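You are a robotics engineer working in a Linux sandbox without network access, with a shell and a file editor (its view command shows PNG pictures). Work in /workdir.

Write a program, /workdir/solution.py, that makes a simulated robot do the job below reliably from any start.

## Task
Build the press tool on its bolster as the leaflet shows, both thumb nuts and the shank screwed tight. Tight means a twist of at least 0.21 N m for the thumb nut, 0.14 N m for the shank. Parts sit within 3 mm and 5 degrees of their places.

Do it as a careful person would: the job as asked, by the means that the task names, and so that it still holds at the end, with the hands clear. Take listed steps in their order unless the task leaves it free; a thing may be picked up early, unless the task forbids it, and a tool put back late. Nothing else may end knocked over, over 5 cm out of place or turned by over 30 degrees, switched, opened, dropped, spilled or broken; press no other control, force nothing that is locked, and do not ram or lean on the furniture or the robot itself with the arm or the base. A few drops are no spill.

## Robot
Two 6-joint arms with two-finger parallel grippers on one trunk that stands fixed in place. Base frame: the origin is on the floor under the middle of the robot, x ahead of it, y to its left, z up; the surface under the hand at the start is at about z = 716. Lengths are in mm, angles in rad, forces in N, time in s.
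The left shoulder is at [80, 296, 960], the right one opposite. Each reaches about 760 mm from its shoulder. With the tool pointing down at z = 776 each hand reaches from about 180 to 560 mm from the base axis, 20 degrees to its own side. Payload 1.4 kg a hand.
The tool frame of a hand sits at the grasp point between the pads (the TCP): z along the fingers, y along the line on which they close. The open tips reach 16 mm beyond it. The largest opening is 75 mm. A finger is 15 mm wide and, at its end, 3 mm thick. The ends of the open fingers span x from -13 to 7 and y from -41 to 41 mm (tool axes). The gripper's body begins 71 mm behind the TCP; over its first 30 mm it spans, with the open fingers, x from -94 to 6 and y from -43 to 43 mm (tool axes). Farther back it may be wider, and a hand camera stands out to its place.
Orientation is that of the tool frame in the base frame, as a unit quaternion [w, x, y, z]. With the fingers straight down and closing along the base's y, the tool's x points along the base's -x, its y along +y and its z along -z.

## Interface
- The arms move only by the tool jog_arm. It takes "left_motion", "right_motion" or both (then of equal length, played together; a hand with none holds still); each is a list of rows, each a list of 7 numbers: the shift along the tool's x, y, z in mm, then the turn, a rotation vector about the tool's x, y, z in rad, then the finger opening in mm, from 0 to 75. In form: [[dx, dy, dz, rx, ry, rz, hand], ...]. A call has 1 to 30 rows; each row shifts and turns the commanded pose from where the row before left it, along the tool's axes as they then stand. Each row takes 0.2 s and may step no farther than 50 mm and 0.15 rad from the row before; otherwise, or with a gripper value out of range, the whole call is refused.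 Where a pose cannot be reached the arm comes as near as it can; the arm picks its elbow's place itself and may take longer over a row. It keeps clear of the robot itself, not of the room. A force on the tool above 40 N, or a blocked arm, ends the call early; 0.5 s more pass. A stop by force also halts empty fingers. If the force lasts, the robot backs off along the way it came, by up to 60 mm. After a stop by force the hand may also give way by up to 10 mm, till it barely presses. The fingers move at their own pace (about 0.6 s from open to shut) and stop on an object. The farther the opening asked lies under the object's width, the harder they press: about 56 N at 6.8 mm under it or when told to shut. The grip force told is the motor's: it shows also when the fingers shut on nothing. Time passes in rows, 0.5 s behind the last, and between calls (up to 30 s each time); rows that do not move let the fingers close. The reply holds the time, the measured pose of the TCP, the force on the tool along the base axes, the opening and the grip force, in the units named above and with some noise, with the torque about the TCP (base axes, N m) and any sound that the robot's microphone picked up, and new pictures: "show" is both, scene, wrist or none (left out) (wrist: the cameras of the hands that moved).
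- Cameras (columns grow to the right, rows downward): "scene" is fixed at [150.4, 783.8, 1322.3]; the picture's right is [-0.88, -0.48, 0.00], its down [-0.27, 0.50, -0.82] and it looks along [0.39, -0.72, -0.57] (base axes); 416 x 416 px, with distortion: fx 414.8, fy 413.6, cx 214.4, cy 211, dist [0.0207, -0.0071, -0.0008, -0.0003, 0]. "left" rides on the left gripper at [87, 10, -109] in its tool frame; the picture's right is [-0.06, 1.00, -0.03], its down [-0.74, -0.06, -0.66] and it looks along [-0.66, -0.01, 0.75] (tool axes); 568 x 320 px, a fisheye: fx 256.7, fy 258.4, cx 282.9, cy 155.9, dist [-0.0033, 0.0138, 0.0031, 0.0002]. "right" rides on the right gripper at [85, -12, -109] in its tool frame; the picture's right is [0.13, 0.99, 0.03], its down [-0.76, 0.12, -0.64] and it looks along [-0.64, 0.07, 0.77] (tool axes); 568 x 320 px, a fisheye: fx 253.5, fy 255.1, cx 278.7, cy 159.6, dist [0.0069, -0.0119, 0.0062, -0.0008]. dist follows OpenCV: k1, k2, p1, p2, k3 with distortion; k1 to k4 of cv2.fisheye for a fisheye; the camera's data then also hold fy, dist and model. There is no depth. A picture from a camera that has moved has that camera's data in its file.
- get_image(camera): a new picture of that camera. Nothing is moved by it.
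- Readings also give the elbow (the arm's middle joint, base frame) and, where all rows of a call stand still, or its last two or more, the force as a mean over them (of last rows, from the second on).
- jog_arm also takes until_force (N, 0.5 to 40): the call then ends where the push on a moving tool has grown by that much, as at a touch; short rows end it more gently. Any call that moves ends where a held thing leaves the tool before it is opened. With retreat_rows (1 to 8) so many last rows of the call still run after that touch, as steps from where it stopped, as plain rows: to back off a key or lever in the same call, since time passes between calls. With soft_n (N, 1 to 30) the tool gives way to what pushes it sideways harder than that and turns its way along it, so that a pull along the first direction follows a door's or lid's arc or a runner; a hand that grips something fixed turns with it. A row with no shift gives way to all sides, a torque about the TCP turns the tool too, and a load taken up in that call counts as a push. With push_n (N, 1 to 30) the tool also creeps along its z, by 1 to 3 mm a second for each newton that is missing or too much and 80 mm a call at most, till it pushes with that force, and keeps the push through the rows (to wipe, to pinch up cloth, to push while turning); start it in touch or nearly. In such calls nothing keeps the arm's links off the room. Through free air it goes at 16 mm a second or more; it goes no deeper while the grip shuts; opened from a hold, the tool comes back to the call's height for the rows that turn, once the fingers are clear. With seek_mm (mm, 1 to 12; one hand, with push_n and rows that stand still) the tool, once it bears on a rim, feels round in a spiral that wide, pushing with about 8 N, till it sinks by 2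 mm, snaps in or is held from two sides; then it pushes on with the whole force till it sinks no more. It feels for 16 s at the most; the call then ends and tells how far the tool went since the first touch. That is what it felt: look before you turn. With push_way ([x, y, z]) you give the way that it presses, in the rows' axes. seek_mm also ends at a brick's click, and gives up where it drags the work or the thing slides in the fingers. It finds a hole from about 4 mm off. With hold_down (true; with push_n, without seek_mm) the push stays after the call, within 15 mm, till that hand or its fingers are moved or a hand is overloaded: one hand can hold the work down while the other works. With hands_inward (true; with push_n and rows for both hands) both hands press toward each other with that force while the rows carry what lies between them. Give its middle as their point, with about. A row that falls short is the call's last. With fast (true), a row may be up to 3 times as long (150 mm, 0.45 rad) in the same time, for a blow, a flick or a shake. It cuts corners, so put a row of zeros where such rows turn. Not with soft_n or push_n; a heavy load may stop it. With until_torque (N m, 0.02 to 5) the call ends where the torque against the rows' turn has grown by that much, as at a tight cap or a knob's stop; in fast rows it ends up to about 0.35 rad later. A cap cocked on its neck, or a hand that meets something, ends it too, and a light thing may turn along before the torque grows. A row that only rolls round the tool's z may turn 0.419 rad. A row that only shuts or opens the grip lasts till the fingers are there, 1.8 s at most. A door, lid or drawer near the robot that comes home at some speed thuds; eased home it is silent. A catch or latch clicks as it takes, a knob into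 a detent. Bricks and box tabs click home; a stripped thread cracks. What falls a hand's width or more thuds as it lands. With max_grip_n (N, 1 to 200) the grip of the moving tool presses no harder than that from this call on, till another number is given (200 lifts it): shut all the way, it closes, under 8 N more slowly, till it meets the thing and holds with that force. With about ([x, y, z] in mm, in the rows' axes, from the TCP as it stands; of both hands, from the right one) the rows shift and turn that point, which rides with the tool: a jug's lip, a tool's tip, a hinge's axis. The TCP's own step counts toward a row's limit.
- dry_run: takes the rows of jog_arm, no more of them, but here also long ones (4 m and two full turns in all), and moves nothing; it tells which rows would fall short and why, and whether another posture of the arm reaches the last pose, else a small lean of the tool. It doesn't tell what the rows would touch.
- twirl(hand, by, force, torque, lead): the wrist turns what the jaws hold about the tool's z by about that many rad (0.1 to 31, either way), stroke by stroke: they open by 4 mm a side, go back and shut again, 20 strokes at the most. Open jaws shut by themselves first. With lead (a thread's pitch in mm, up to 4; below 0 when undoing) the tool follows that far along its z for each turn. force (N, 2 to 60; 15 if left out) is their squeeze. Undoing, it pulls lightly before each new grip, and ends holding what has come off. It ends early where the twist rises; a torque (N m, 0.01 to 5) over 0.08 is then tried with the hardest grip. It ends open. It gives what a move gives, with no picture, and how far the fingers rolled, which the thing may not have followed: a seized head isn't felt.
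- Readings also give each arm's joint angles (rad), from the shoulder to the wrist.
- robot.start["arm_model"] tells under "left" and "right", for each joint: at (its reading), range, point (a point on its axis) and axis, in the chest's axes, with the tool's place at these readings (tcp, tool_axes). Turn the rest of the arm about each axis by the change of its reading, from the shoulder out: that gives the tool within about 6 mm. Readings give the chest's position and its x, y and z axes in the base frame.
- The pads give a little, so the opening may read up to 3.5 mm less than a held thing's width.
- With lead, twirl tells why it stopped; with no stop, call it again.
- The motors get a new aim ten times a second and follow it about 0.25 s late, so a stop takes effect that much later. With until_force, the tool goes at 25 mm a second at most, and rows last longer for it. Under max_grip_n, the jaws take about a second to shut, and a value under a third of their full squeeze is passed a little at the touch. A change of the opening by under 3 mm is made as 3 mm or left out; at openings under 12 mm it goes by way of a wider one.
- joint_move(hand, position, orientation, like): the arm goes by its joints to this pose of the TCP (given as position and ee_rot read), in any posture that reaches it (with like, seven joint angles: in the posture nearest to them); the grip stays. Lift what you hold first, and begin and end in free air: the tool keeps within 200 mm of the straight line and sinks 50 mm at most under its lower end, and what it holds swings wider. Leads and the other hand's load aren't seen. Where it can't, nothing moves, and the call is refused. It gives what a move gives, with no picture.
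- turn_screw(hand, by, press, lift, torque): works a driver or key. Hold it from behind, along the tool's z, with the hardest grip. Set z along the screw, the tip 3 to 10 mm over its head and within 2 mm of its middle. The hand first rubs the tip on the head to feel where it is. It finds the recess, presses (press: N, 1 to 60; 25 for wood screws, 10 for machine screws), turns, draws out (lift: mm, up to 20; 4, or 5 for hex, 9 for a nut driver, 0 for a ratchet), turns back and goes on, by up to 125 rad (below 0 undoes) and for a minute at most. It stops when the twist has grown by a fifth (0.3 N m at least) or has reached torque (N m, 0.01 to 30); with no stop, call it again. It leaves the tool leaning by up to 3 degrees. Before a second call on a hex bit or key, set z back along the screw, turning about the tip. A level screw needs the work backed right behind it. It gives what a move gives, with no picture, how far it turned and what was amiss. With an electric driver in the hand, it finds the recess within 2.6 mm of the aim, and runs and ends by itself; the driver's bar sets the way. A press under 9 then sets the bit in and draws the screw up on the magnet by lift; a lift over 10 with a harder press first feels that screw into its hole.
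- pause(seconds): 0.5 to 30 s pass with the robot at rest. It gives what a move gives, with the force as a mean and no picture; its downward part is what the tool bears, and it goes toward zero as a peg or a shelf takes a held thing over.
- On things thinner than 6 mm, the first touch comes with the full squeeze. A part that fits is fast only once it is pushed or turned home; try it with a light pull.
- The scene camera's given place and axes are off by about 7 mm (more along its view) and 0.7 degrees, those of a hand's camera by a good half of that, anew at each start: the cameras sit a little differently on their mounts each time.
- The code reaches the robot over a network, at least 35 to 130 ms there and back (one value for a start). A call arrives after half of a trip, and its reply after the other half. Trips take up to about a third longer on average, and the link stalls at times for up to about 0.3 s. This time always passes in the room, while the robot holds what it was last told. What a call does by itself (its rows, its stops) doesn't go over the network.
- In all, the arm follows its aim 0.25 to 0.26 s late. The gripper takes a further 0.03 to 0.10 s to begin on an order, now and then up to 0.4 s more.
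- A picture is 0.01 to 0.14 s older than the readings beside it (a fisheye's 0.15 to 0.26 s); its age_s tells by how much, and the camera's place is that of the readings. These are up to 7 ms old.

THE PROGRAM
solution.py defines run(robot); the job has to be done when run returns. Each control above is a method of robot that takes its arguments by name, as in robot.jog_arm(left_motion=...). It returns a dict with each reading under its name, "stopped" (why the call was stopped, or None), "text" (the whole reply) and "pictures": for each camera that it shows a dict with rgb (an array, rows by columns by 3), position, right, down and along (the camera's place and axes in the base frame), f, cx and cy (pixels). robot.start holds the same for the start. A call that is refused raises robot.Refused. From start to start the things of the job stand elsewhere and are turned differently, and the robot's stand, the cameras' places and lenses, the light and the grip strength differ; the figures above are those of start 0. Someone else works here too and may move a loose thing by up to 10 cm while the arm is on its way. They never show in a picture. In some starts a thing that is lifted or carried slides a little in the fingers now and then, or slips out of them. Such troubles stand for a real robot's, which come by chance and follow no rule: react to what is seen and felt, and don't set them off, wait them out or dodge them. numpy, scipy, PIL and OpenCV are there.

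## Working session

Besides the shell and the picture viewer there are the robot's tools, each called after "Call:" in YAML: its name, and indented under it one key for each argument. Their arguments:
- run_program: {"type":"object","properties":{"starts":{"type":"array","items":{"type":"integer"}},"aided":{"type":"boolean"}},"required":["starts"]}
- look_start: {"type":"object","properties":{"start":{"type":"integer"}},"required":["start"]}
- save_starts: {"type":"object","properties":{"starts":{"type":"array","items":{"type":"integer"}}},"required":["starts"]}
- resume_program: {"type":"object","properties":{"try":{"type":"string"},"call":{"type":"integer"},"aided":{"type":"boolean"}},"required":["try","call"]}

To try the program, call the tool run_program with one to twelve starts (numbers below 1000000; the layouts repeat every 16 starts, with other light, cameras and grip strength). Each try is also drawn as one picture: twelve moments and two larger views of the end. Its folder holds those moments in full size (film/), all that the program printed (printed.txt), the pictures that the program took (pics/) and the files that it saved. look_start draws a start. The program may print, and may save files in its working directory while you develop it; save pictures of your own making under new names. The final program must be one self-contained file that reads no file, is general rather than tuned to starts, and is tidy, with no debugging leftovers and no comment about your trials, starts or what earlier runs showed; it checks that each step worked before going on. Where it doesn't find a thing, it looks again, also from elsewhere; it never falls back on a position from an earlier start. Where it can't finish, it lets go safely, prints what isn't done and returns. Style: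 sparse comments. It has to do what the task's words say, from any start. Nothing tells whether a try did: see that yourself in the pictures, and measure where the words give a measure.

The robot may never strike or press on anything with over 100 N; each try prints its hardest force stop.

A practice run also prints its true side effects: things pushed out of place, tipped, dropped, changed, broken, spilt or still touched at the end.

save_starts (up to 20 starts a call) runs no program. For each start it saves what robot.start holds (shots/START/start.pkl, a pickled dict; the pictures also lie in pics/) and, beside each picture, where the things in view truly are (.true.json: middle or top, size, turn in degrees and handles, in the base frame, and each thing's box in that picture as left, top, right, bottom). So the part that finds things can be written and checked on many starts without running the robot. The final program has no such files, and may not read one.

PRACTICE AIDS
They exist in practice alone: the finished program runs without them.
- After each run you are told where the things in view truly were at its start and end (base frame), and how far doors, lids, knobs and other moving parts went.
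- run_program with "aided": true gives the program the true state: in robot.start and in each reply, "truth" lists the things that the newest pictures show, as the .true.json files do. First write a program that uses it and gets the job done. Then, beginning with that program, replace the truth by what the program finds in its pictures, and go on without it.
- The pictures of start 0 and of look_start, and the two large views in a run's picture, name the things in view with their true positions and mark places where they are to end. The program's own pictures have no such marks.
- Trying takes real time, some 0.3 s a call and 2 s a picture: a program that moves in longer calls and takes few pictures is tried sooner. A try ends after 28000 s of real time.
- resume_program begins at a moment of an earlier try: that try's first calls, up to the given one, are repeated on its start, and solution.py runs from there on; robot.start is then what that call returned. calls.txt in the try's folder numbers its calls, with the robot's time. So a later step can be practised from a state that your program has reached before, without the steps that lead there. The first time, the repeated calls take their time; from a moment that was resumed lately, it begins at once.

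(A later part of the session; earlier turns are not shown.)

Call:
run_program:
  starts: [272,274,276,277,278,280,282,284,285,287]

```text
start 272: the program ran to its end; ended at 2273 s after 1599 calls; force stops 0; side effects: none; picture: runs/040_start272/film.png
truly, at the start (base frame, mm): guide pillar middle [562.0, 391.0, 766.0], turned -12.0 degrees; long dowel middle [550.0, 296.0, 747.0], turned 9.0 degrees; brass spacer middle [502.0, 198.0, 721.0], turned 85.0 degrees; pillar spring middle [385.0, 346.0, 737.0], turned 147.0 degrees; bronze guide bush middle [458.0, 400.0, 727.0], turned 145.0 degrees; guide pillar middle [556.0, 343.0, 766.0], turned 171.0 degrees; long dowel middle [544.0, 248.0, 747.0], turned 20.0 degrees; brass spacer middle [310.0, 27.0, 721.0], turned 138.0 degrees; pillar spring middle [711.0, 332.0, 737.0], turned -89.0 degrees; bronze guide bush middle [361.0, 143.0, 727.0], turned 112.0 degrees; die plate middle [333.0, -245.0, 723.0], turned -152.0 degrees; stripper plate middle [581.0, 2.0, 721.0], turned 153.0 degrees; punch plate middle [585.0, -277.0, 738.0], turned 27.0 degrees; thin punch middle [395.0, -62.0, 738.0], turned -150.0 degrees; thick punch middle [430.0, 337.0, 738.0], turned 84.0 degrees; thin punch middle [647.0, 344.0, 738.0], turned -115.0 degrees
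truly, at the end (base frame, mm): guide pillar middle [476.0, 119.0, 766.0], turned 149.0 degrees; pillar spring middle [454.0, -6.0, 757.0], turned 34.0 degrees; bronze guide bush middle [476.0, 119.0, 789.0], turned -152.0 degrees; guide pillar middle [454.0, -5.0, 766.0], turned 124.0 degrees; pillar spring middle [475.0, 119.0, 757.0], turned -8.0 degrees; bronze guide bush middle [453.0, -5.0, 789.0], turned 101.0 degrees; die plate middle [464.0, 56.0, 743.0], turned -99.0 degrees; stripper plate middle [465.0, 57.0, 764.0], turned -99.0 degrees; punch plate middle [465.0, 57.0, 805.0], turned 79.0 degrees; head plate middle [465.0, 58.0, 811.0], turned 79.0 degrees; thumb nut middle [472.0, 92.0, 823.0], turned -162.0 degrees; thumb nut middle [458.0, 23.0, 824.0], turned -99.0 degrees; shank middle [465.0, 58.0, 832.0], turned 59.0 degrees; pin stand middle [527.0, 323.0, 727.0], turned -97.0 degrees
Trying again: the spring is not where it was.
The press tool is built and screwed tight.

start 274: the program ran to its end; ended at 4074 s after 2817 calls; force stops 0; side effects: none; picture: runs/040_start274/film.png
truly, at the start (base frame, mm): guide pillar middle [607.0, 237.0, 779.0], turned -81.0 degrees; long dowel middle [624.0, 138.0, 759.0], turned -122.0 degrees; brass spacer middle [656.0, 32.0, 732.0], turned 73.0 degrees; pillar spring middle [785.0, 249.0, 748.0], turned -27.0 degrees; bronze guide bush middle [389.0, 130.0, 738.0], turned -163.0 degrees; guide pillar middle [615.0, 188.0, 779.0], turned 110.0 degrees; long dowel middle [633.0, 88.0, 759.0], turned 67.0 degrees; brass spacer middle [726.0, 150.0, 732.0], turned -97.0 degrees; pillar spring middle [515.0, 275.0, 748.0], turned 73.0 degrees; bronze guide bush middle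 [427.0, 295.0, 738.0], turned -71.0 degrees; die plate middle [384.0, 29.0, 733.0], turned -88.0 degrees; stripper plate middle [388.0, -497.0, 732.0], turned 174.0 degrees; punch plate middle [560.0, -398.0, 750.0], turned 135.0 degrees; thin punch middle [534.0, 346.0, 750.0], turned 41.0 degrees; thick punch middle [569.0, -268.0, 750.0], turned 59.0 degrees; thin punch middle [455.0, 78.0, 750.0], turned -87.0 degrees
truly, at the end (base frame, mm): guide pillar middle [613.0, -162.0, 779.0], turned -124.0 degrees; long dowel middle [559.0, -75.0, 759.0], turned -154.0 degrees; pillar spring middle [613.0, -162.0, 769.0], turned -140.0 degrees; bronze guide bush middle [612.0, -162.0, 802.0], turned 170.0 degrees; guide pillar middle [544.0, -49.0, 779.0], turned -135.0 degrees; long dowel middle [599.0, -137.0, 760.0], turned 75.0 degrees; pillar spring middle [544.0, -49.0, 769.0], turned 26.0 degrees; bronze guide bush middle [545.0, -49.0, 802.0], turned -116.0 degrees; die plate middle [579.0, -106.0, 755.0], turned -57.0 degrees; stripper plate middle [578.0, -106.0, 776.0], turned 122.0 degrees; punch plate middle [578.0, -105.0, 820.0], turned 120.0 degrees; thin punch middle [569.0, -89.0, 797.0], turned -80.0 degrees; thick punch middle [579.0, -105.0, 796.0], turned 179.0 degrees; thin punch middle [588.0, -121.0, 796.0], turned -163.0 degrees; head plate middle [578.0, -105.0, 826.0], turned -60.0 degrees; thumb nut middle [560.0, -73.0, 839.0], turned 168.0 degrees
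Trying again: the spacer is not where it was.
Trying again: the pillar is not where it was.
Trying again: the spring is not where it was.
Trying again: the left arm was stopped: stopped in row 7 (left hand): the held thing left the tool; the commanded pose is now the measured one.
Trying again: the left arm was stopped: out of reach.
The press tool is built and screwed tight.

start 276: the program ran to its end; ended at 2474 s after 1643 calls; force stops 0; side effects: none; picture: runs/040_start276/film.png
truly, at the start (base frame, mm): guide pillar middle [506.0, 326.0, 781.0], turned 103.0 degrees; long dowel middle [530.0, 230.0, 761.0], turned -5.0 degrees; brass spacer middle [306.0, 307.0, 734.0], turned 15.0 degrees; pillar spring middle [395.0, 218.0, 750.0], turned 110.0 degrees; bronze guide bush middle [614.0, 245.0, 741.0], turned -174.0 degrees; guide pillar middle [518.0, 278.0, 781.0], turned -12.0 degrees; long dowel middle [542.0, 182.0, 761.0], turned -149.0 degrees; brass spacer middle [327.0, 137.0, 734.0], turned -74.0 degrees; pillar spring middle [498.0, 416.0, 750.0], turned -62.0 degrees; bronze guide bush middle [493.0, 481.0, 741.0], turned 152.0 degrees; die plate middle [360.0, -355.0, 736.0], turned 52.0 degrees; stripper plate middle [353.0, -45.0, 734.0], turned 78.0 degrees; punch plate middle [550.0, -315.0, 752.0], turned 91.0 degrees; thin punch middle [389.0, 151.0, 752.0], turned 168.0 degrees; thick punch middle [600.0, 31.0, 752.0], turned 157.0 degrees; thin punch middle [358.0, 434.0, 752.0], turned -21.0 degrees
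truly, at the end (base frame, mm): guide pillar middle [469.0, 16.0, 781.0], turned 75.0 degrees; pillar spring middle [533.0, -96.0, 771.0], turned 116.0 degrees; bronze guide bush middle [532.0, -97.0, 804.0], turned 145.0 degrees; guide pillar middle [533.0, -97.0, 781.0], turned 166.0 degrees; long dowel middle [520.0, -72.0, 761.0], turned -132.0 degrees; pillar spring middle [469.0, 16.0, 771.0], turned -138.0 degrees; bronze guide bush middle [470.0, 17.0, 804.0], turned 119.0 degrees; die plate middle [502.0, -40.0, 757.0], turned -59.0 degrees; stripper plate middle [501.0, -40.0, 778.0], turned 121.0 degrees; punch plate middle [501.0, -40.0, 821.0], turned 118.0 degrees; thin punch middle [510.0, -56.0, 798.0], turned 75.0 degrees; thick punch middle [501.0, -40.0, 798.0], turned 124.0 degrees; head plate middle [500.0, -40.0, 826.0], turned 118.0 degrees; thumb nut middle [484.0, -9.0, 840.0], turned 49.0 degrees; thumb nut middle [518.0, -72.0, 840.0], turned -77.0 degrees; shank middle [501.0, -40.0, 848.0], turned 7.0 degrees
The press tool is built and screwed tight.

start 277: the program ran to its end; ended at 2222 s after 1518 calls; force stops 0; side effects: none; picture: runs/040_start277/film.png
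truly, at the start (base frame, mm): guide pillar middle [499.0, 249.0, 771.0], turned 64.0 degrees; long dowel middle [521.0, 151.0, 751.0], turned -152.0 degrees; brass spacer middle [396.0, 276.0, 723.0], turned -37.0 degrees; pillar spring middle [314.0, 341.0, 740.0], turned 171.0 degrees; bronze guide bush middle [287.0, 150.0, 730.0], turned 13.0 degrees; guide pillar middle [510.0, 200.0, 771.0], turned 126.0 degrees; long dowel middle [533.0, 102.0, 751.0], turned 122.0 degrees; brass spacer middle [313.0, 32.0, 723.0], turned -135.0 degrees; pillar spring middle [681.0, 279.0, 740.0], turned -30.0 degrees; bronze guide bush middle [409.0, 394.0, 730.0], turned -61.0 degrees; die plate middle [340.0, -191.0, 725.0], turned 4.0 degrees; stripper plate middle [562.0, -237.0, 723.0], turned -99.0 degrees; punch plate middle [460.0, -297.0, 742.0], turned 84.0 degrees; thin punch middle [572.0, 243.0, 742.0], turned 20.0 degrees; thick punch middle [609.0, 161.0, 742.0], turned 160.0 degrees; thin punch middle [323.0, 171.0, 742.0], turned 23.0 degrees
truly, at the end (base frame, mm): guide pillar middle [403.0, 21.0, 771.0], turned -70.0 degrees; bronze guide bush middle [466.0, -95.0, 794.0], turned 129.0 degrees; guide pillar middle [467.0, -94.0, 771.0], turned -51.0 degrees; pillar spring middle [467.0, -94.0, 761.0], turned -70.0 degrees; die plate middle [435.0, -36.0, 747.0], turned 120.0 degrees; stripper plate middle [435.0, -37.0, 768.0], turned 120.0 degrees; punch plate middle [435.0, -37.0, 812.0], turned -62.0 degrees; head plate middle [435.0, -37.0, 817.0], turned -62.0 degrees; thumb nut middle [418.0, -4.0, 831.0], turned 33.0 degrees; thumb nut middle [452.0, -69.0, 831.0], turned 66.0 degrees; shank middle [435.0, -37.0, 840.0], turned 160.0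 degrees
Trying again: the die plate is not where it was.
The press tool is built and screwed tight.

start 278: the program ran to its end; ended at 2398 s after 1632 calls; force stops 0; side effects: none; picture: runs/040_start278/film.png
truly, at the start (base frame, mm): guide pillar middle [518.0, 447.0, 773.0], turned -132.0 degrees; long dowel middle [498.0, 345.0, 752.0], turned -138.0 degrees; brass spacer middle [332.0, 108.0, 724.0], turned 53.0 degrees; pillar spring middle [679.0, 373.0, 741.0], turned 130.0 degrees; bronze guide bush middle [315.0, 354.0, 731.0], turned -144.0 degrees; guide pillar middle [508.0, 396.0, 773.0], turned 174.0 degrees; long dowel middle [488.0, 294.0, 752.0], turned 57.0 degrees; brass spacer middle [648.0, 193.0, 724.0], turned -9.0 degrees; pillar spring middle [382.0, 204.0, 741.0], turned -80.0 degrees; bronze guide bush middle [411.0, 490.0, 731.0], turned 101.0 degrees; die plate middle [426.0, -260.0, 726.0], turned 37.0 degrees; stripper plate middle [549.0, -133.0, 724.0], turned 108.0 degrees; punch plate middle [640.0, -286.0, 743.0], turned -162.0 degrees; thin punch middle [429.0, 160.0, 743.0], turned 70.0 degrees; thick punch middle [470.0, 171.0, 743.0], turned -135.0 degrees; thin punch middle [595.0, -3.0, 743.0], turned -89.0 degrees
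truly, at the end (base frame, mm): guide pillar middle [496.0, 111.0, 773.0], turned -177.0 degrees; pillar spring middle [496.0, 111.0, 763.0], turned 42.0 degrees; bronze guide bush middle [500.0, -25.0, 797.0], turned 132.0 degrees; guide pillar middle [501.0, -25.0, 773.0], turned -19.0 degrees; pillar spring middle [502.0, -25.0, 763.0], turned -87.0 degrees; bronze guide bush middle [497.0, 111.0, 797.0], turned 163.0 degrees; die plate middle [498.0, 42.0, 748.0], turned -86.0 degrees; stripper plate middle [498.0, 43.0, 770.0], turned 93.0 degrees; punch plate middle [499.0, 43.0, 815.0], turned -89.0 degrees; head plate middle [498.0, 43.0, 821.0], turned -89.0 degrees; thumb nut middle [498.0, 81.0, 835.0], turned 159.0 degrees; thumb nut middle [499.0, 5.0, 835.0], turned -44.0 degrees; shank middle [498.0, 43.0, 844.0], turned -83.0 degrees; pin stand middle [475.0, 376.0, 731.0], turned -101.0 degrees
The press tool is built and screwed tight.

start 280: the program ran to its end; ended at 2402 s after 1615 calls; force stops 0; side effects: none; picture: runs/040_start280/film.png
truly, at the start (base frame, mm): guide pillar middle [520.0, 477.0, 774.0], turned 55.0 degrees; long dowel middle [554.0, 382.0, 753.0], turned 124.0 degrees; brass spacer middle [419.0, 247.0, 726.0], turned 8.0 degrees; pillar spring middle [320.0, 302.0, 742.0], turned -35.0 degrees; bronze guide bush middle [477.0, 587.0, 733.0], turned 17.0 degrees; guide pillar middle [537.0, 430.0, 774.0], turned -20.0 degrees; long dowel middle [570.0, 334.0, 753.0], turned -113.0 degrees; brass spacer middle [327.0, 175.0, 726.0], turned 101.0 degrees; pillar spring middle [360.0, 601.0, 742.0], turned 154.0 degrees; bronze guide bush middle [635.0, 271.0, 733.0], turned -80.0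 degrees; die plate middle [416.0, -24.0, 728.0], turned 25.0 degrees; stripper plate middle [369.0, 89.0, 726.0], turned 94.0 degrees; punch plate middle [526.0, -211.0, 744.0], turned -147.0 degrees; thin punch middle [628.0, 193.0, 744.0], turned -129.0 degrees; thick punch middle [372.0, 467.0, 744.0], turned -41.0 degrees; thin punch middle [596.0, 261.0, 744.0], turned -112.0 degrees
truly, at the end (base frame, mm): guide pillar middle [548.0, 200.0, 774.0], turned 16.0 degrees; pillar spring middle [506.0, 74.0, 764.0], turned -177.0 degrees; bronze guide bush middle [549.0, 200.0, 797.0], turned -31.0 degrees; guide pillar middle [506.0, 75.0, 774.0], turned -85.0 degrees; pillar spring middle [547.0, 200.0, 764.0], turned 44.0 degrees; bronze guide bush middle [505.0, 75.0, 797.0], turned -99.0 degrees; die plate middle [527.0, 137.0, 749.0], turned -107.0 degrees; stripper plate middle [527.0, 137.0, 771.0], turned -107.0 degrees; punch plate middle [527.0, 138.0, 814.0], turned 70.0 degrees; head plate middle [526.0, 138.0, 820.0], turned 70.0 degrees; thumb nut middle [514.0, 103.0, 834.0], turned 122.0 degrees; thumb nut middle [539.0, 173.0, 834.0], turned 151.0 degrees; shank middle [526.0, 138.0, 843.0], turned -78.0 degrees; pin stand middle [520.0, 396.0, 733.0], turned -71.0 degrees
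Trying again: the thumb nut is not where it was.
The press tool is built and screwed tight.

start 282: the program ran to its end; ended at 2185 s after 1523 calls; force stops 0; side effects: none; picture: runs/040_start282/film.png
truly, at the start (base frame, mm): guide pillar middle [483.0, 280.0, 778.0], turned -164.0 degrees; long dowel middle [470.0, 181.0, 758.0], turned 148.0 degrees; brass spacer middle [353.0, -112.0, 731.0], turned -94.0 degrees; pillar spring middle [539.0, 4.0, 747.0], turned 113.0 degrees; bronze guide bush middle [335.0, 273.0, 738.0], turned 80.0 degrees; guide pillar middle [476.0, 231.0, 778.0], turned 130.0 degrees; long dowel middle [464.0, 131.0, 758.0], turned 45.0 degrees; brass spacer middle [424.0, 62.0, 731.0], turned 66.0 degrees; pillar spring middle [597.0, 136.0, 747.0], turned 92.0 degrees; bronze guide bush middle [338.0, 38.0, 738.0], turned -12.0 degrees; die plate middle [403.0, -428.0, 733.0], turned 45.0 degrees; stripper plate middle [411.0, -287.0, 731.0], turned -96.0 degrees; punch plate middle [493.0, -285.0, 749.0], turned 79.0 degrees; thin punch middle [546.0, 54.0, 749.0], turned 177.0 degrees; thick punch middle [530.0, 113.0, 749.0], turned 117.0 degrees; thin punch middle [283.0, -123.0, 749.0], turned 2.0 degrees
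truly, at the end (base frame, mm): guide pillar middle [445.0, -3.0, 779.0], turned 158.0 degrees; pillar spring middle [494.0, -125.0, 769.0], turned 171.0 degrees; bronze guide bush middle [446.0, -3.0, 802.0], turned 46.0 degrees; guide pillar middle [494.0, -125.0, 779.0], turned 171.0 degrees; brass spacer middle [455.0, -30.0, 766.0], turned -152.0 degrees; pillar spring middle [445.0, -3.0, 769.0], turned 40.0 degrees; die plate middle [469.0, -65.0, 754.0], turned -67.0 degrees; stripper plate middle [470.0, -65.0, 775.0], turned 112.0 degrees; punch plate middle [469.0, -64.0, 819.0], turned -70.0 degrees; head plate middle [470.0, -65.0, 825.0], turned -70.0 degrees; thumb nut middle [482.0, -99.0, 838.0], turned 12.0 degrees; thumb nut middle [457.0, -30.0, 838.0], turned -3.0 degrees; shank middle [470.0, -65.0, 847.0], turned 99.0 degrees; pin stand middle [446.0, 209.0, 738.0], turned -97.0 degrees
The press tool is built and screwed tight.

start 284: the program ran to its end; ended at 2398 s after 1642 calls; force stops 0; side effects: none; picture: runs/040_start284/film.png
truly, at the start (base frame, mm): guide pillar middle [576.0, 404.0, 778.0], turned -110.0 degrees; long dowel middle [557.0, 305.0, 758.0], turned -58.0 degrees; brass spacer middle [665.0, 455.0, 731.0], turned -174.0 degrees; pillar spring middle [476.0, 515.0, 747.0], turned 59.0 degrees; bronze guide bush middle [526.0, 184.0, 738.0], turned -83.0 degrees; guide pillar middle [567.0, 355.0, 778.0], turned -68.0 degrees; long dowel middle [547.0, 256.0, 758.0], turned 170.0 degrees; brass spacer middle [408.0, 285.0, 731.0], turned -89.0 degrees; pillar spring middle [407.0, 21.0, 747.0], turned 176.0 degrees; bronze guide bush middle [454.0, 325.0, 738.0], turned -150.0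 degrees; die plate middle [427.0, -378.0, 733.0], turned 107.0 degrees; stripper plate middle [388.0, -134.0, 731.0], turned 38.0 degrees; punch plate middle [589.0, -190.0, 749.0], turned -133.0 degrees; thin punch middle [415.0, 134.0, 749.0], turned -87.0 degrees; thick punch middle [422.0, 470.0, 749.0], turned -72.0 degrees; thin punch middle [688.0, 333.0, 749.0], turned 101.0 degrees
truly, at the end (base frame, mm): guide pillar middle [490.0, 80.0, 778.0], turned -156.0 degrees; pillar spring middle [489.0, 80.0, 768.0], turned -32.0 degrees; bronze guide bush middle [553.0, -36.0, 801.0], turned -96.0 degrees; guide pillar middle [554.0, -35.0, 778.0], turned -73.0 degrees; pillar spring middle [554.0, -35.0, 768.0], turned 176.0 degrees; bronze guide bush middle [491.0, 80.0, 801.0], turned -63.0 degrees; die plate middle [521.0, 23.0, 754.0], turned 120.0 degrees; stripper plate middle [522.0, 22.0, 775.0], turned 119.0 degrees; punch plate middle [522.0, 22.0, 819.0], turned -62.0 degrees; head plate middle [521.0, 23.0, 825.0], turned 118.0 degrees; thumb nut middle [505.0, 55.0, 838.0], turned 12.0 degrees; thumb nut middle [539.0, -10.0, 838.0], turned 107.0 degrees; shank middle [521.0, 23.0, 847.0], turned 161.0 degrees; pin stand middle [535.0, 335.0, 738.0], turned -101.0 degrees
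The press tool is built and screwed tight.

start 285: the program ran to its end; ended at 2383 s after 1636 calls; force stops 0; side effects: none; picture: runs/040_start285/film.png
truly, at the start (base frame, mm): guide pillar middle [517.0, 265.0, 777.0], turned 30.0 degrees; long dowel middle [516.0, 163.0, 757.0], turned -60.0 degrees; brass spacer middle [515.0, 400.0, 729.0], turned -10.0 degrees; pillar spring middle [365.0, 188.0, 746.0], turned 94.0 degrees; bronze guide bush middle [323.0, 12.0, 736.0], turned -129.0 degrees; guide pillar middle [516.0, 214.0, 777.0], turned 147.0 degrees; long dowel middle [516.0, 112.0, 757.0], turned 117.0 degrees; brass spacer middle [442.0, 58.0, 729.0], turned 160.0 degrees; pillar spring middle [531.0, 53.0, 746.0], turned -81.0 degrees; bronze guide bush middle [312.0, 266.0, 736.0], turned -30.0 degrees; die plate middle [632.0, -258.0, 731.0], turned -101.0 degrees; stripper plate middle [427.0, -279.0, 729.0], turned -77.0 degrees; punch plate middle [520.0, -269.0, 748.0], turned 100.0 degrees; thin punch middle [574.0, -107.0, 748.0], turned -147.0 degrees; thick punch middle [343.0, 346.0, 748.0], turned -36.0 degrees; thin punch middle [395.0, 156.0, 748.0], turned -149.0 degrees
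truly, at the end (base frame, mm): guide pillar middle [456.0, -1.0, 778.0], turned 18.0 degrees; pillar spring middle [456.0, -1.0, 768.0], turned 61.0 degrees; bronze guide bush middle [455.0, -135.0, 801.0], turned -157.0 degrees; guide pillar middle [456.0, -135.0, 778.0], turned 136.0 degrees; pillar spring middle [456.0, -135.0, 768.0], turned -19.0 degrees; bronze guide bush middle [457.0, -1.0, 801.0], turned -167.0 degrees; die plate middle [456.0, -68.0, 753.0], turned -88.0 degrees; stripper plate middle [456.0, -68.0, 774.0], turned 91.0 degrees; punch plate middle [456.0, -68.0, 819.0], turned -91.0 degrees; head plate middle [456.0, -68.0, 824.0], turned -92.0 degrees; thumb nut middle [455.0, -105.0, 839.0], turned 64.0 degrees; thumb nut middle [457.0, -31.0, 838.0], turned 159.0 degrees; shank middle [456.0, -68.0, 847.0], turned -161.0 degrees
Trying again: the spring is not where it was.
Trying again: the right arm was stopped: stopped in row 5 (right hand): the held thing left the tool; the commanded pose is now the measured one.
The press tool is built and screwed tight.

start 287: the program ran to its end; ended at 1276 s after 819 calls; force stops 0; side effects: none; picture: runs/040_start287/film.png
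truly, at the start (base frame, mm): guide pillar middle [439.0, 413.0, 764.0], turned -127.0 degrees; long dowel middle [434.0, 314.0, 745.0], turned -81.0 degrees; brass spacer middle [546.0, 321.0, 718.0], turned -140.0 degrees; pillar spring middle [339.0, 595.0, 734.0], turned -68.0 degrees; bronze guide bush middle [205.0, 583.0, 725.0], turned -14.0 degrees; guide pillar middle [436.0, 363.0, 764.0], turned -42.0 degrees; long dowel middle [432.0, 264.0, 745.0], turned 31.0 degrees; brass spacer middle [273.0, -22.0, 718.0], turned -116.0 degrees; pillar spring middle [257.0, 388.0, 734.0], turned -72.0 degrees; bronze guide bush middle [200.0, 394.0, 725.0], turned -133.0 degrees; die plate middle [260.0, 77.0, 720.0], turned 129.0 degrees; stripper plate middle [361.0, -137.0, 718.0], turned -8.0 degrees; punch plate middle [501.0, -177.0, 736.0], turned 54.0 degrees; thin punch middle [249.0, 199.0, 736.0], turned -171.0 degrees; thick punch middle [185.0, 283.0, 736.0], turned -44.0 degrees; thin punch middle [469.0, 577.0, 736.0], turned 125.0 degrees
truly, at the end (base frame, mm): guide pillar middle [411.0, 172.0, 765.0], turned -162.0 degrees; bronze guide bush middle [411.0, 172.0, 787.0], turned -81.0 degrees; guide pillar middle [457.0, 51.0, 765.0], turned 11.0 degrees; die plate middle [434.0, 112.0, 741.0], turned 111.0 degrees; stripper plate middle [434.0, 111.0, 762.0], turned -69.0 degrees; punch plate middle [434.0, 111.0, 805.0], turned 111.0 degrees; thin punch middle [441.0, 94.0, 782.0], turned 179.0 degrees; thick punch middle [185.0, 283.0, 736.0], turned -44.0 degrees; thin punch middle [428.0, 127.0, 782.0], turned -93.0 degrees; head plate middle [373.0, -258.0, 719.0], turned 148.0 degrees; thumb nut middle [268.0, 318.0, 721.0],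 turned -132.0 degrees; thumb nut middle [438.0, 500.0, 721.0], turned 44.0 degrees; shank middle [474.0, 319.0, 725.0], turned 67.0 degrees; pin stand middle [409.0, 340.0, 725.0], turned -92.0 degrees
Trying again: the left arm was stopped: out of reach.
Trying again: the left arm was stopped: out of reach.
Trying again: the left arm was stopped: out of reach.
Stopped: no hand can bring the thick punch to its place. Not done: fit thick punch, fit head plate, fit thumb nut, tighten thumb nut, fit shank, tighten shank.
```

```bash
cd /workdir && cp -r src src_040; grep -n "TROUBLE\|PLAN thick" runs/040_start287/log.txt | head; tail -60 runs/040_start287/log.txt | cut -c1-330
```

```text
1667:[806 1207] PLAN thick punch [181.9 286.   22.8]
1674:[809 1221] TROUBLE the left arm was stopped: out of reach 
1675:[811 1223] PLAN thick punch [181.9 286.   22.8]
1681:[812 1230] TROUBLE the left arm was stopped: out of reach 
1682:[814 1232] PLAN thick punch [181.9 286.   22.8]
1687:[815 1239] TROUBLE the left arm was stopped: out of reach 
1688:[817 1242] PLAN thick punch [181.9 286.   22.8]
[789 1179]     reach 0 [ 1.5 -0.4 -1.8] [0.4 0.7 0. ] 3.24
[791 1182]     trim [  0.   6.   0.   0.  -2. -35.] left [-0. -2. -0. -0.  1. -3.]
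[791 1182]     reach 1 [0.6 0.1 1.6] [0.3 0.2 1.1] 1.70
[792 1184]     trim [ 0.  0.  0.  0.  0. -8.] left [-0.  0. -1.  0. -0.  5.]
[792 1184]     reach 2 [0.  0.1 1.5] [0.2 0.2 1.6] 1.66
[793 1186]     trim [0. 0. 0. 0. 0. 6.] left [ 1. -1.  1. -1.  1. -1.]
[793 1186]     reach 3 [0.4 0.1 1.6] [0.3 0.1 1.3] 1.59
[794 1188]     trim [ 0.  0.  0.  0.  0. -3.] left [-0.  1. -1.  1. -1.  0.]
[794 1188]     reach 4 [0.1 0.1 1.5] [0.3 0.2 1.4] 1.52
[796 1190]   look False [ 0.   0.5  0.3 -0.   0.2 -1.7]
[796 1190]   align 4 [ 0.1 -0.5 -0.2  1.2 -0.   1.3] 0.70
[797 1190]   look False [-0.6  1.   0.1 -1.9 -2.8 -3.2]
[797 1190]   align 4 [-0.1  0.2 -0.1 -0.  -0.1  0.5] 0.87
[797 1190]   align 15 [ 0.  -0.  -0.2  0.6 -0.9  1. ] 0.71
[797 1190]   align 15 [ 0.1  0.1 -0.1  0.   0.1  1. ] 0.82
[797 1190]   base [0. 0.] [ 0.1 -0.   0.  -0.1 -0.4  0.1] 0.83
[797 1190]   align 1 [-0.  -0.  -0.1  0.2  0.2 -0.1] 0.74
[797 1190]   align 1 [-0.1 -0.1  0.1 -0.1 -0.5 -0.1] 0.90
[797 1190]   track [0. 0.] 0 [-0.  -0.1  0.2  0.4  7.9 -0. ] 0.87
[797 1190]   SIGHT [ 0.1  0.5 31. ] [  5.3   1.2 -44.1]
[797 1190] PECK thin punch 0 [0. 0.] [ 0.1 -0.2 -5.2] [0.1 0.5] -5.10
[798 1193]   lower 0.00 [ 0.3  0.6 13.3] [ 10.3   4.2 -16.9] [-0.2  0.1  3.4]
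[799 1196]   lower 0.00 [0.1 0.7 1.6] [ 10.    1.8 -15.3] [ 0.  -0.2  3.5]
[800 1197]   lower 0.00 [1.  1.6 0.3] [  7.    0.3 -12.8] [ 4.  -2.3  4.7]
[801 1203]   lower 6.00 [0.3 0.6 0.2] [ 8.5  0.3 -2.8] [-1.  -0.4  5.7]
[805 1207]   look False [ 0.6  0.2  0.3 -0.5  1.1 -0.7]
[805 1207]   align 4 [ 0.6 -0.1 -0.5 -1.4  3.1 -2.7] 0.74
[806 1207]   look False [-0.5  1.1  0.1 -2.1 -2.3 -3.2]
[806 1207]   align 4 [-0.2  0.3  0.   0.6  0.6 -0.3] 0.86
[806 1207]   align 15 [-0.3 -0.   0.3 -0.6  3.8  0.2] 0.75
[806 1207]   align 15 [ 0.   0.  -0.  -0.5  0.4 -0. ] 0.81
[806 1207]   base [0. 0.] [ 0.2  0.1  0.   0.8  0.1 -4. ] 0.85
[806 1207]   align 1 [-0.   0.  -0.   0.5  0.1 -0.2] 0.84
[806 1207]   align 1 [ 0.1  0.  -0.   0.2 -0.2 -0.2] 0.86
[806 1207] SEEN thin punch 0.22 0.50 [ 0.  -0.5] 42.22 18.34 0.51 [-0.  -0.   0.2] 0.88
[806 1207] PLAN thick punch [181.9 286.   22.8]
[806 1207]   way 6.69 [(array([182., 286.,  -0.]), np.int64(0), -18, np.float64(0.47)), (array([379., 369.,   4.]), np.int64(0), -18, np.float64(0.5)), (array([379., 369.,   4.]), np.int64(0), 0, np.float64(0.0)), (array([431., 115.,  46.]), np.int64(0), 0, np.float64(1.71))]
[806 1207]   route 0.00 -79.75 12.93
[806 1207]   route 20.00 -59.75 14.09
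[808 1217]   route 100.00 51.94 13.05
[808 1217]   route 120.00 71.94 25.46
[809 1221] !! jog_arm None ["left hand out of reach, approached as far as the arm can: row 15 (row 15: the arm would meet the robot's body; short by 8.0 mm and 0.0 rad)"]
[809 1221] TROUBLE the left arm was stopped: out of reach 
[811 1223] PLAN thick punch [181.9 286.   22.8]
[811 1223]   way 7.30 [(array([182., 286.,  -0.]), np.int64(0), -24, np.float64(0.74)), (array([379., 369.,   4.]), np.int64(0), -24, np.float64(0.84)), (array([379., 369.,   4.]), np.int64(0), 0, np.float64(0.0)), (array([431., 115.,  46.]), np.int64(0), 0, np.float64(1.71))]
[811 1223]   route 100.00 19.95 5.95
[811 1223]   route 120.00 39.95 18.35
[811 1223]   route 140.00 59.95 27.00
[812 1230] !! jog_arm None ["left hand out of reach, approached as far as the arm can: row 11 (row 11: the arm would meet the robot's body; short by 6.0 mm and 0.0 rad)"]
[812 1230] TROUBLE the left arm was stopped: out of reach 
[814 1232] PLAN thick punch [181.9 286.   22.8]
[814 1232]   way 8.22 [(array([182., 286.,  -0.]), np.int64(0), -30, np.float64(1.26)), (array([379., 369.,   4.]), np.int64(0), -30, np.float64(1.24)), (array([379., 369.,   4.]), np.int64(0), 0, np.float64(0.0)), (array([431., 115.,  46.]), np.int64(0), 0, np.float64(1.71))]
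[814 1232]   route 120.00 47.64 15.09
[814 1232]   route 140.00 67.64 27.00
[815 1239] !! jog_arm None ["left hand out of reach, approached as far as the arm can: row 13 (row 13: the arm would meet the robot's body; short by 15.0 mm and 0.0 rad)"]
[815 1239] TROUBLE the left arm was stopped: out of reach 
[817 1242] PLAN thick punch [181.9 286.   22.8]
[817 1242]   route 40.00 -38.84 8.95
[817 1242]   route 60.00 -18.84 26.57
[819 1276] END wall 1988.40
```

```bash
cd /workdir && cat src/z_dev.py; cat rng.sh sm; tail -30 runs/040_start287/calls.txt | cut -c1-400
```

```text
# ---------------------------------------------------------------- development only
import pickle, sys, types, io, base64, zlib, time, traceback
np.set_printoptions(precision=1, suppress=True, linewidth=200)
DEV = types.SimpleNamespace(calls=0, time=0.0, log=None, replies=[], pics=0, cap=10000, began=time.time())


def note(*a):
    if DEV.log is None:
        DEV.log = open('log.txt', 'w')
    print(f'[{DEV.calls} {DEV.time:.0f}]', *(f'{x:.2f}' if isinstance(x, (float, np.floating)) else x for x in a), file=DEV.log, flush=True)


class Spy:
    def __init__(self, robot):
        self._r, self.start, self.Refused = robot, robot.start, robot.Refused

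    def __getattr__(self, name):
        def call(**k):
            if time.time() - DEV.began > DEV.cap:
                raise RuntimeError('wall cap')
            DEV.calls += 1
            o = getattr(self._r, name)(**k)
            DEV.time = o.get('time', DEV.time)
            DEV.last = o if 'left_position' in o else DEV.last
            DEV.replies.append((DEV.calls, name, k, {a: b for a, b in o.items() if a != 'pictures'}))
            odd = [l for l in o['text'].splitlines() if not l.startswith(('time:', 'left_', 'right_', 'chest', 'left joints allow', 'right joints allow', 'stops so far'))]
            if name != 'get_image' and (odd or o.get('stopped')):
                note('!!', name, o.get('stopped'), odd)
            return o
        return call


class Dumper(pickle.Pickler):
    def persistent_id(self, obj):
        if isinstance(obj, Spy):
            return 'robot'
        if isinstance(obj, type) and globals().get(obj.__name__) is obj and obj.__module__ == Solid.__module__:
            return obj.__name__

    def reducer_override(self, obj):
        if isinstance(obj, View):
            d = {k: v for k, v in obj.__dict__.items() if k not in ('open_pixels', 'colours', 'grain', 'rgb')}
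            white = obj.arm.white if hasattr(obj, 'arm') else 1
            d['_png'] = cv2.imencode('.png', (obj.rgb * white).round().clip(0, 255).astype(np.uint8))[1].tobytes(), white
            return object.__new__, (type(obj),), d
        return NotImplemented


def _view_state(self, d):
    png, white = d.pop('_png', (None, None))
    self.__dict__.update(d)
    if png is not None:
        self.rgb = (cv2.imdecode(np.frombuffer(png, np.uint8), 1) / white).astype(np.float32)


View.__setstate__ = _view_state


def dump(name, obj):
    with open(f'{DEV.calls:04d}_{name.replace(" ", "_")}.pkl', 'wb') as f:
        Dumper(f, 4).dump(obj)


def undump(data, robot=None):
    u = pickle.Unpickler(io.BytesIO(data))
    u.persistent_load = lambda k: robot if k == 'robot' else globals()[k]
    return u.load()


def felt(arm):
    return np.array(DEV.last[arm.side + '_ft_force']), np.array(DEV.last[arm.side + '_torque']) * 1e3


final_run = globals().get('run')


def run(robot):
    robot, t = Spy(robot), time.time()
    DEV.last, DEV.began = robot.start, t
    try:
        (globals().get('experiment') or final_run)(robot)
    except Exception:
        note(traceback.format_exc())
        print("EXC", traceback.format_exc().splitlines()[-1])
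    finally:
        note('END wall', time.time() - t)
        pickle.dump(DEV.replies, open('replies.pkl', 'wb'))


def true_of(arm, part):
    if not getattr(DEV, 'aided', 0):
        return ''
    things = arm.robot.get_image(camera=arm.side).get('truth', [])
    things = things if isinstance(things, list) else sum(things.values(), [])
    return [(t['centre'], t['yaw'], t['tilt']) for t in things if part.name in str(t.get('name', t))]


def _arm_state(self, d):
    self.__dict__.update(d)
    if len(self.error) == 8:
        self.error = np.vstack([self.error, np.zeros(6)])
        self.error_cov = np.pad(self.error_cov, (0, 6)) + 1e-12 * np.eye(54)


ArmModel.__setstate__ = _arm_state
rng () 
{ 
    ./lg $1 | grep -v "stops so far: [0-9], the hardest at [0-9]* N'\]$" | awk -v a=$2 -v b=$3 '{n=substr($1,2)+0} n>=a&&n<=b' | cut -c1-150
}
#!/bin/bash
# summary of a run: sm 011 3 5 ...
r=$1; shift
for s in "$@"; do echo -n "== $s"; ./lg ${r}_start$s/ | grep -E "PECK|SEEN|GRIP|!!|TROUBLE|TIGHT|lower [1-9]" | sed -e 's/ plate//; s/thin punch/thin/; s/thick punch/thick/; s/thumb nut/nut/; s/^\[\([0-9]*\) [0-9]*\]/\1/' | tr -d '[]' | awk -v from=${FROM:-0} '$1>=from{ if ($2=="GRIP") printf "\n%s %s g%.1f",$1,$3,$4; else if ($2=="PECK") printf " P(%s %s %.1f)",$10,$11,$12; else if ($2=="lower") printf " L%d:%s",$3,$6; else if ($2=="SEEN") printf " S%.1f(%s %s %s) m%d/%d e%s",$4,$9,$10,$11,$6,$7,$8; else printf " %s",$0}'; echo; done
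790 1180.4 s jog_arm
791 1182.1 s jog_arm
792 1184.1 s jog_arm
793 1186.1 s jog_arm
794 1188.2 s jog_arm
795 1189.8 s jog_arm
796 1190.0 s get_image
797 1190.2 s get_image
798 1193.3 s jog_arm
799 1195.6 s jog_arm
800 1196.8 s jog_arm
801 1203.0 s jog_arm
802 1203.8 s jog_arm
803 1205.2 s jog_arm
804 1206.7 s jog_arm
805 1206.8 s get_image
806 1207.0 s get_image
807 1216.1 s jog_arm
808 1217.0 s joint_move
809 1220.9 s jog_arm
810 1222.3 s jog_arm
811 1223.2 s joint_move
812 1229.6 s jog_arm
813 1231.0 s jog_arm
814 1231.8 s joint_move
815 1239.4 s jog_arm
816 1240.8 s jog_arm
817 1241.6 s joint_move
818 1274.7 s jog_arm
819 1275.5 s joint_move
```

```bash
cd /workdir && cat src/c_model.py | sed -n 1,150p; cat exp/off.py | head -40
```

```text
# ---------------------------------------------------------------- the arm's model

JOINTS = [0, 1, 3, 4, 5, 6]
MIDWAY = np.array([0, 0.5, 1.5, 1.1, 1.57, 0])
FRICTION = np.array([7, 28, 17, 13, 14, 14]) * 1e-3  # how far a joint trails its command
STIFFNESS = np.array([80, 80, 80, 10, 10, 10]) * 1e3  # N mm / rad
BENCH_HEIGHT = 720.0
TIP = 15.5
WRIST = np.array([-44, 0, -166.3])
SHOULDER_OFFSET, UPPER_ARM, FOREARM, WRIST_LINK, STRAIGHT_ELBOW = 20.0, 264.0, 252.2, 74.0, 0.24

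# Rows: joint offset, give under weight, give under drive, gear error, slack, base pose, flange pose, stretch,
# and a shift of the tool that holds as far as no joint has to turn by more than TAKE_UP for it.
TAKE_UP = 0.17
ERROR_MEAN = 1e-3 * np.array([[0, 10, 0, 0, 0, 0], [0, 0, 1, 6.9, 3.2, 0], [-0.4, -1.9, -0.8, -1.1, -1.1, -1.1],
                              [0, 11, 6.5, 4.5, 2.5, -2], [2.2, 0, 0, 2.3, 2, 2.1], [0, 0, -3e3, 0, -17, 0],
                              [0, 0, 0, 1.4, -2.9, 0], [-2, 0, 0, 0, 0, 0], [0] * 6])
ERROR_SPREAD = 1e-3 * np.array([[25, 20, 20, 50, 35, 50], [0.1, 1.5, 2.5, 3, 2.5, 0.1], [0.3] * 6, [3, 8, 8, 6, 5, 2],
                                [0.6] * 6, [2e3, 2e3, 12e3, 10, 10, 1], [3e3, 3e3, 5e3, 8, 8, 8], [6, 2, 2, 3, 4, 2],
                                [14e3, 8e3, 8e3, 1, 1, 1]])

# A finger's outline as its camera sees it, with y counted from the pad.
FINGER_OUTLINE = np.array([[-40.8, 0, -34.3], [-8.3, 0, 14.5], [4.8, 0, 15.1], [7.3, 1.85, 12.0],
                           [7.3, 6.6, -14.8], [6.9, 19.2, -44.0], [8.5, 22.8, -57.3]])
FINGER = [[(x, y, TIP) for x in (-8.5, 6) for y in (0, 2.5)] + [(x, y, -15) for x in (-28, 7) for y in (0, 7)],
          [(x, y, -15) for x in (-28, 7) for y in (0, 7)]
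          + [(7, 20, -44), (-48, 14, -44), *corners((-62, 8), (0, 23), (-58, -71))],
          corners((-94, -60), (0, 12), (-58, -71))]

# Balls that cover the arm: (link, share of its length, offset, radius), (x, y, z, radius), and one for the camera.
LINK_BALLS = np.array([[1, 0.5, 0, 45], [1, 0.75, 0, 45], [2, 0, 0, 51], [2, 0.17, 45, 45], [2, 0.34, 43, 46],
                       [2, 0.5, 37, 40], [2, 0.67, 24, 40], [2, 0.84, 17, 47], [3, 0, -4, 54], [3, 1, 27, 40]])
HAND_BALLS = np.array([[-49, 0, -158, 24], [-39, 0, -112, 38], [-74, 18, -75, 24], [-74, -18, -75, 24],
                       [-10, 22, -69, 18], [-10, -22, -69, 18], [-34, 0, -34, 17], [-6, 0, -28, 17],
                       [1, 0, 12, 5], [47, 0, -126, 4]])
BALL_RADII = np.array([*LINK_BALLS[:, 3], *HAND_BALLS[:, 3], 12])
FINGERS = {side: [Solid(np.array(points) * [1, side, 1]) for points in FINGER] for side in (1, -1)}


def camera_pose(picture):
    return frame(picture["position"], rot(rotvec(np.array([picture[k] for k in ("right", "down", "along")]).T)))


class ArmModel:
    """Where the tool is read to be, and where it truly is, for given motor angles."""

    def __init__(self, side, start):
        given = start["arm_model"][side]
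        chest = np.array(start["chest position"]) - BENCH_HEIGHT * Z
        self.side = side
        self.zero = np.array(given["at"])[JOINTS]
        self.limits = np.array(given["range"])[JOINTS].T
        self.pivots = np.array(given["point"])[JOINTS] + chest
        self.axes = unit(np.array(given["axis"])[JOINTS])
        self.home = frame(given["tcp"] + chest, rot(rotvec(np.array(given["tool_axes"]).T)))
        self.mount = inv(self.home) @ frame(-BENCH_HEIGHT * Z) @ camera_pose(start["pictures"][side])
        self.base = self.pivots[0] * [1, 1, 0]
        self.error = ERROR_MEAN.copy()
        self.error_cov = np.diag(ERROR_SPREAD.ravel() ** 2)
        self.bias = np.zeros(6)
        self.white = np.ones(3)
        eye = self.mount[:3, 3]
        self.housing = [Solid(corners((-94, 10), (-43, 43), (-66, -101))),
                        Solid(corners((-90, -10), (-34, 34), (-101, -200)))]
        self.camera = [Solid(corners((-14, 14), (-14, 14), (-28, 0))).at(self.mount),
                       Solid(corners((-12, eye[0] + 8), (eye[1] - 8, eye[1] + 8), (eye[2] - 22, eye[2] - 3)))]

    def chain(self, q):
        """The tool's pose as read, its Jacobian and the joints' places."""
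        R, t = np.eye(3), np.zeros(3)
        axes, pivots = np.empty((2, 6, 3))
        for i, (axis, pivot, angle) in enumerate(zip(self.axes, self.pivots, q - self.zero)):
            axes[i], pivots[i] = R @ axis, R @ pivot + t
            R = R @ rot(axis * angle)
            t = pivots[i] - R @ pivot
        T = frame(t, R) @ self.home
        return T, np.vstack([cross(axes, T[:3, 3] - pivots).T, axes.T]), pivots

    def weight(self, q):
        """The torque that the arm's own weight puts on each joint, in N m."""
        T, J, pivots = self.chain(q)
        centres = np.vstack([(pivots[1:4] + pivots[2:5]) / 2, pivots[5] + 30 * T[:3, 2]])
        borne = np.array([1.5, 1.0, 0.5, 1.1]) * (np.array([1, 2, 3, 5]) >= np.arange(6)[:, None])
        levers = borne @ centres - borne.sum(1)[:, None] * pivots
        return 9.81e-3 * (cross(levers, -Z) * J[3:].T).sum(1)

    def error_terms(self, q, lead):
        weight = self.weight(q)
        slack = np.tanh((weight - 1e-3 * STIFFNESS * lead) / 0.12)
        return np.array([np.ones(6), weight, lead / FRICTION, q - MIDWAY, slack])

    def take_up(self, q):
        """The turns of the joints that shift the tool, and their slopes by that shift."""
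        slopes = inv(self.chain(q)[1])
        turns = slopes @ self.error[8]
        k = abs(turns).argmax()
        if abs(turns[k]) < TAKE_UP:
            return turns, slopes
        share = TAKE_UP / abs(turns[k])
        return share * turns, share * (slopes - np.outer(turns, slopes[k]) / turns[k])

    def true_pose(self, q, lead=0.0, slopes=False):
        """The tool's true pose; lead is how far the joints' commands are ahead of them."""
        terms, (turns, by_shift) = self.error_terms(q, lead), self.take_up(q)
        T, J, pivots = self.chain(q + turns + (self.error[:5] * terms).sum(0))
        base, flange, stretch = self.error[5:8]
        by_stretch = np.kron(np.eye(6, 3), (T[:3, 3] - self.base - 300 * X)[:2])
        T = nudged(T, base[:3] + by_stretch[:3] @ stretch, base[3:], pivots[0]) @ frame(flange[:3], rot(flange[3:]))
        if not slopes:
            return nudged(T, self.bias[:3], self.bias[3:])
        by_base = np.eye(6)
        by_base[:3, 3:] = cross(np.eye(3), T[:3, 3] - pivots[0]).T
        by_flange = np.kron(np.eye(2), T[:3, :3])
        return T, np.hstack([*(J * term for term in terms), by_base, by_flange, by_stretch, J @ by_shift])

    def postures(self, T):
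        """Rough joint angles for any number of tool poses, in closed form."""
        T = nudged(np.eye(4), -self.error[5, :3], -self.error[5, 3:], self.pivots[0]) @ T
        q = self.ideal_postures(T)
        turns = q - self.ideal_postures(frame(-self.error[8, :3]) @ T)
        return q - self.error[0] - turns / np.maximum(1, abs(turns).max(-1, keepdims=True) / TAKE_UP)

    def ideal_postures(self, T):
        wrist = T[..., :3, :3] @ (WRIST - self.error[6, :3]) + T[..., :3, 3] - self.base
        out, way = unit(wrist * [1, 1, 0]), self.axes[0, 2]
        across = np.einsum("...i,...ij->j...", cross(Z, out), T[..., :3, :3])
        pitch = np.arctan2((out * T[..., :3, 2]).sum(-1), T[..., 2, 2]) % (2 * np.pi)
        span = (wrist[..., 2] - self.pivots[1, 2] + 1j * (norm(wrist[..., :2]) - SHOULDER_OFFSET)
                - WRIST_LINK * np.exp(1j * pitch))
        bend = np.arccos(((abs(span) ** 2 - UPPER_ARM ** 2 - FOREARM ** 2) / (2 * UPPER_ARM * FOREARM)).clip(-1, 1))
        shoulder, elbow = np.angle(span / (UPPER_ARM + FOREARM * np.exp(1j * bend))), bend + STRAIGHT_ELBOW
        return np.stack([way * np.arctan2(out[..., 1], out[..., 0]), shoulder, elbow, pitch - shoulder - elbow,
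                         np.arccos(way * across[2].clip(-1, 1)), way * np.arctan2(*across[:2])], -1)

    def solve(self, T, lead=0.0):
        """Motor angles that truly put the tool at T."""
        q, scale = self.postures(T), np.array([1, 1, 1, 250, 250, 250])
        for _ in range(15):
            q[2] = max(q[2], STRAIGHT_ELBOW + 0.1)
            miss = offset(self.true_pose(q, lead), T) * scale
            if norm(miss) < 0.05:
                return q
            J = self.chain(q + self.take_up(q)[0] / 2)[1] * scale[:, None]
            q += solve(J.T @ J + 4 * np.eye(6), J.T @ miss).clip(-0.3, 0.3)
        raise Trouble(f"the {self.side} arm cannot reach that far")

    def leeway(self, q):
        """How far the nearest joint is from its limit, or the elbow from nearly straight."""
        return np.minimum(np.minimum(q - self.limits[0], self.limits[1] - q).min(-1), q[..., 2] - STRAIGHT_ELBOW - 0.22)

# offline helpers: load sources, build calibrated surveys
import pickle,glob,sys,time,json,os
sys.path.insert(0,'/workdir/exp')
from mont import mont
for f in sorted(glob.glob('/workdir/src/[a-z]_*.py')): exec(compile(open(f).read(),f,'exec'))
np.set_printoptions(precision=2,suppress=True,linewidth=200)
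def readq(arm,o):
    q=np.array(o[arm.side+'_joint angles'])[JOINTS];T,J,_=arm.chain(q)
    w=np.array([10,10,10,1e3,1e3,1e3]);m=offset(T,frame(o[arm.side+'_position']-BENCH_HEIGHT*Z,quat_matrix(o[arm.side+'_ee_rot'])))*w;J=J*w[:,None]
    return q+np.linalg.solve(J.T@J+1e6*np.eye(6),J.T@m)
def load_survey(s,fresh=False):
    fn=f'/workdir/exp/cache/s{s}.pkl'
    if os.path.exists(fn) and not fresh: return pickle.load(open(fn,'rb'))
    log=pickle.load(open(f'/workdir/runs/006_start{s}/log.pkl','rb'));st=log[0][2];shots=[];arms=[]
    for h in('left','right'):
        arm=ArmModel(h,st);V=[];arms.append(arm)
        for n,k,o in log:
            if 'left_position' in o: last=o
            if n=='get_image' and k['camera']==h: V.append((o['pictures'][h],last))
        assert arm.fit_mount([(V[i][0],V[i][1][h+'_finger_gap']) for i in(2,3,7,8,9)])
        for p,o in V:
            if o[h+'_finger_gap']<5:
                q=readq(arm,o);shots.append(Shot(p,arm,q,o['qc'][h]-q,0))
    marks=calibrate(shots)
    os.makedirs('/workdir/exp/cache',exist_ok=True)
    r=(arms,shots,marks,st['truth']);pickle.dump(r,open(fn,'wb'));return r
def u8(a,g=1.): return (255*(np.clip(a,0,255)/255)**g).astype(np.uint8)[...,::-1].copy()
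def note(*a): pass
def mosaic(shots,b,step=1.6,z=8):
    xs=np.arange(110,860,step);ys=np.arange(-680,680,step);g=corners(xs,ys,[z]).reshape(len(xs),len(ys),3);t=0;n=1e-9
    for v in shots:
        px=v.pixels(g);r=v.eye-g;w=v.sample(px,v.open_pixels).clip(0,1).round()*(r[...,2]/norm(r))**8*(200/norm(r))**2
        t=t+w[...,None]*v.sample(px);n=n+w[...,None]
    im=u8(t/n,0.8)
    P=lambda p:((p[:,[1,0]]-[ys[0],xs[0]])/step).round().astype(np.int32)
    for p in b.parts:
        cv2.polylines(im,[cv2.convexHull(P(p.skin+4*unit(p.skin-p.centre)))],True,(255,0,255),1)
    cv2.polylines(im,[cv2.convexHull(P(b.leaflet.points))],True,(0,255,255),1)
    for c in cv2.findContours((b.margin>0).astype(np.uint8),cv2.RETR_LIST,cv2.CHAIN_APPROX_NONE)[0]:
        cv2.polylines(im,[P(CELLS[c[:,0,1],c[:,0,0]])],True,(255,255,0),1)
```

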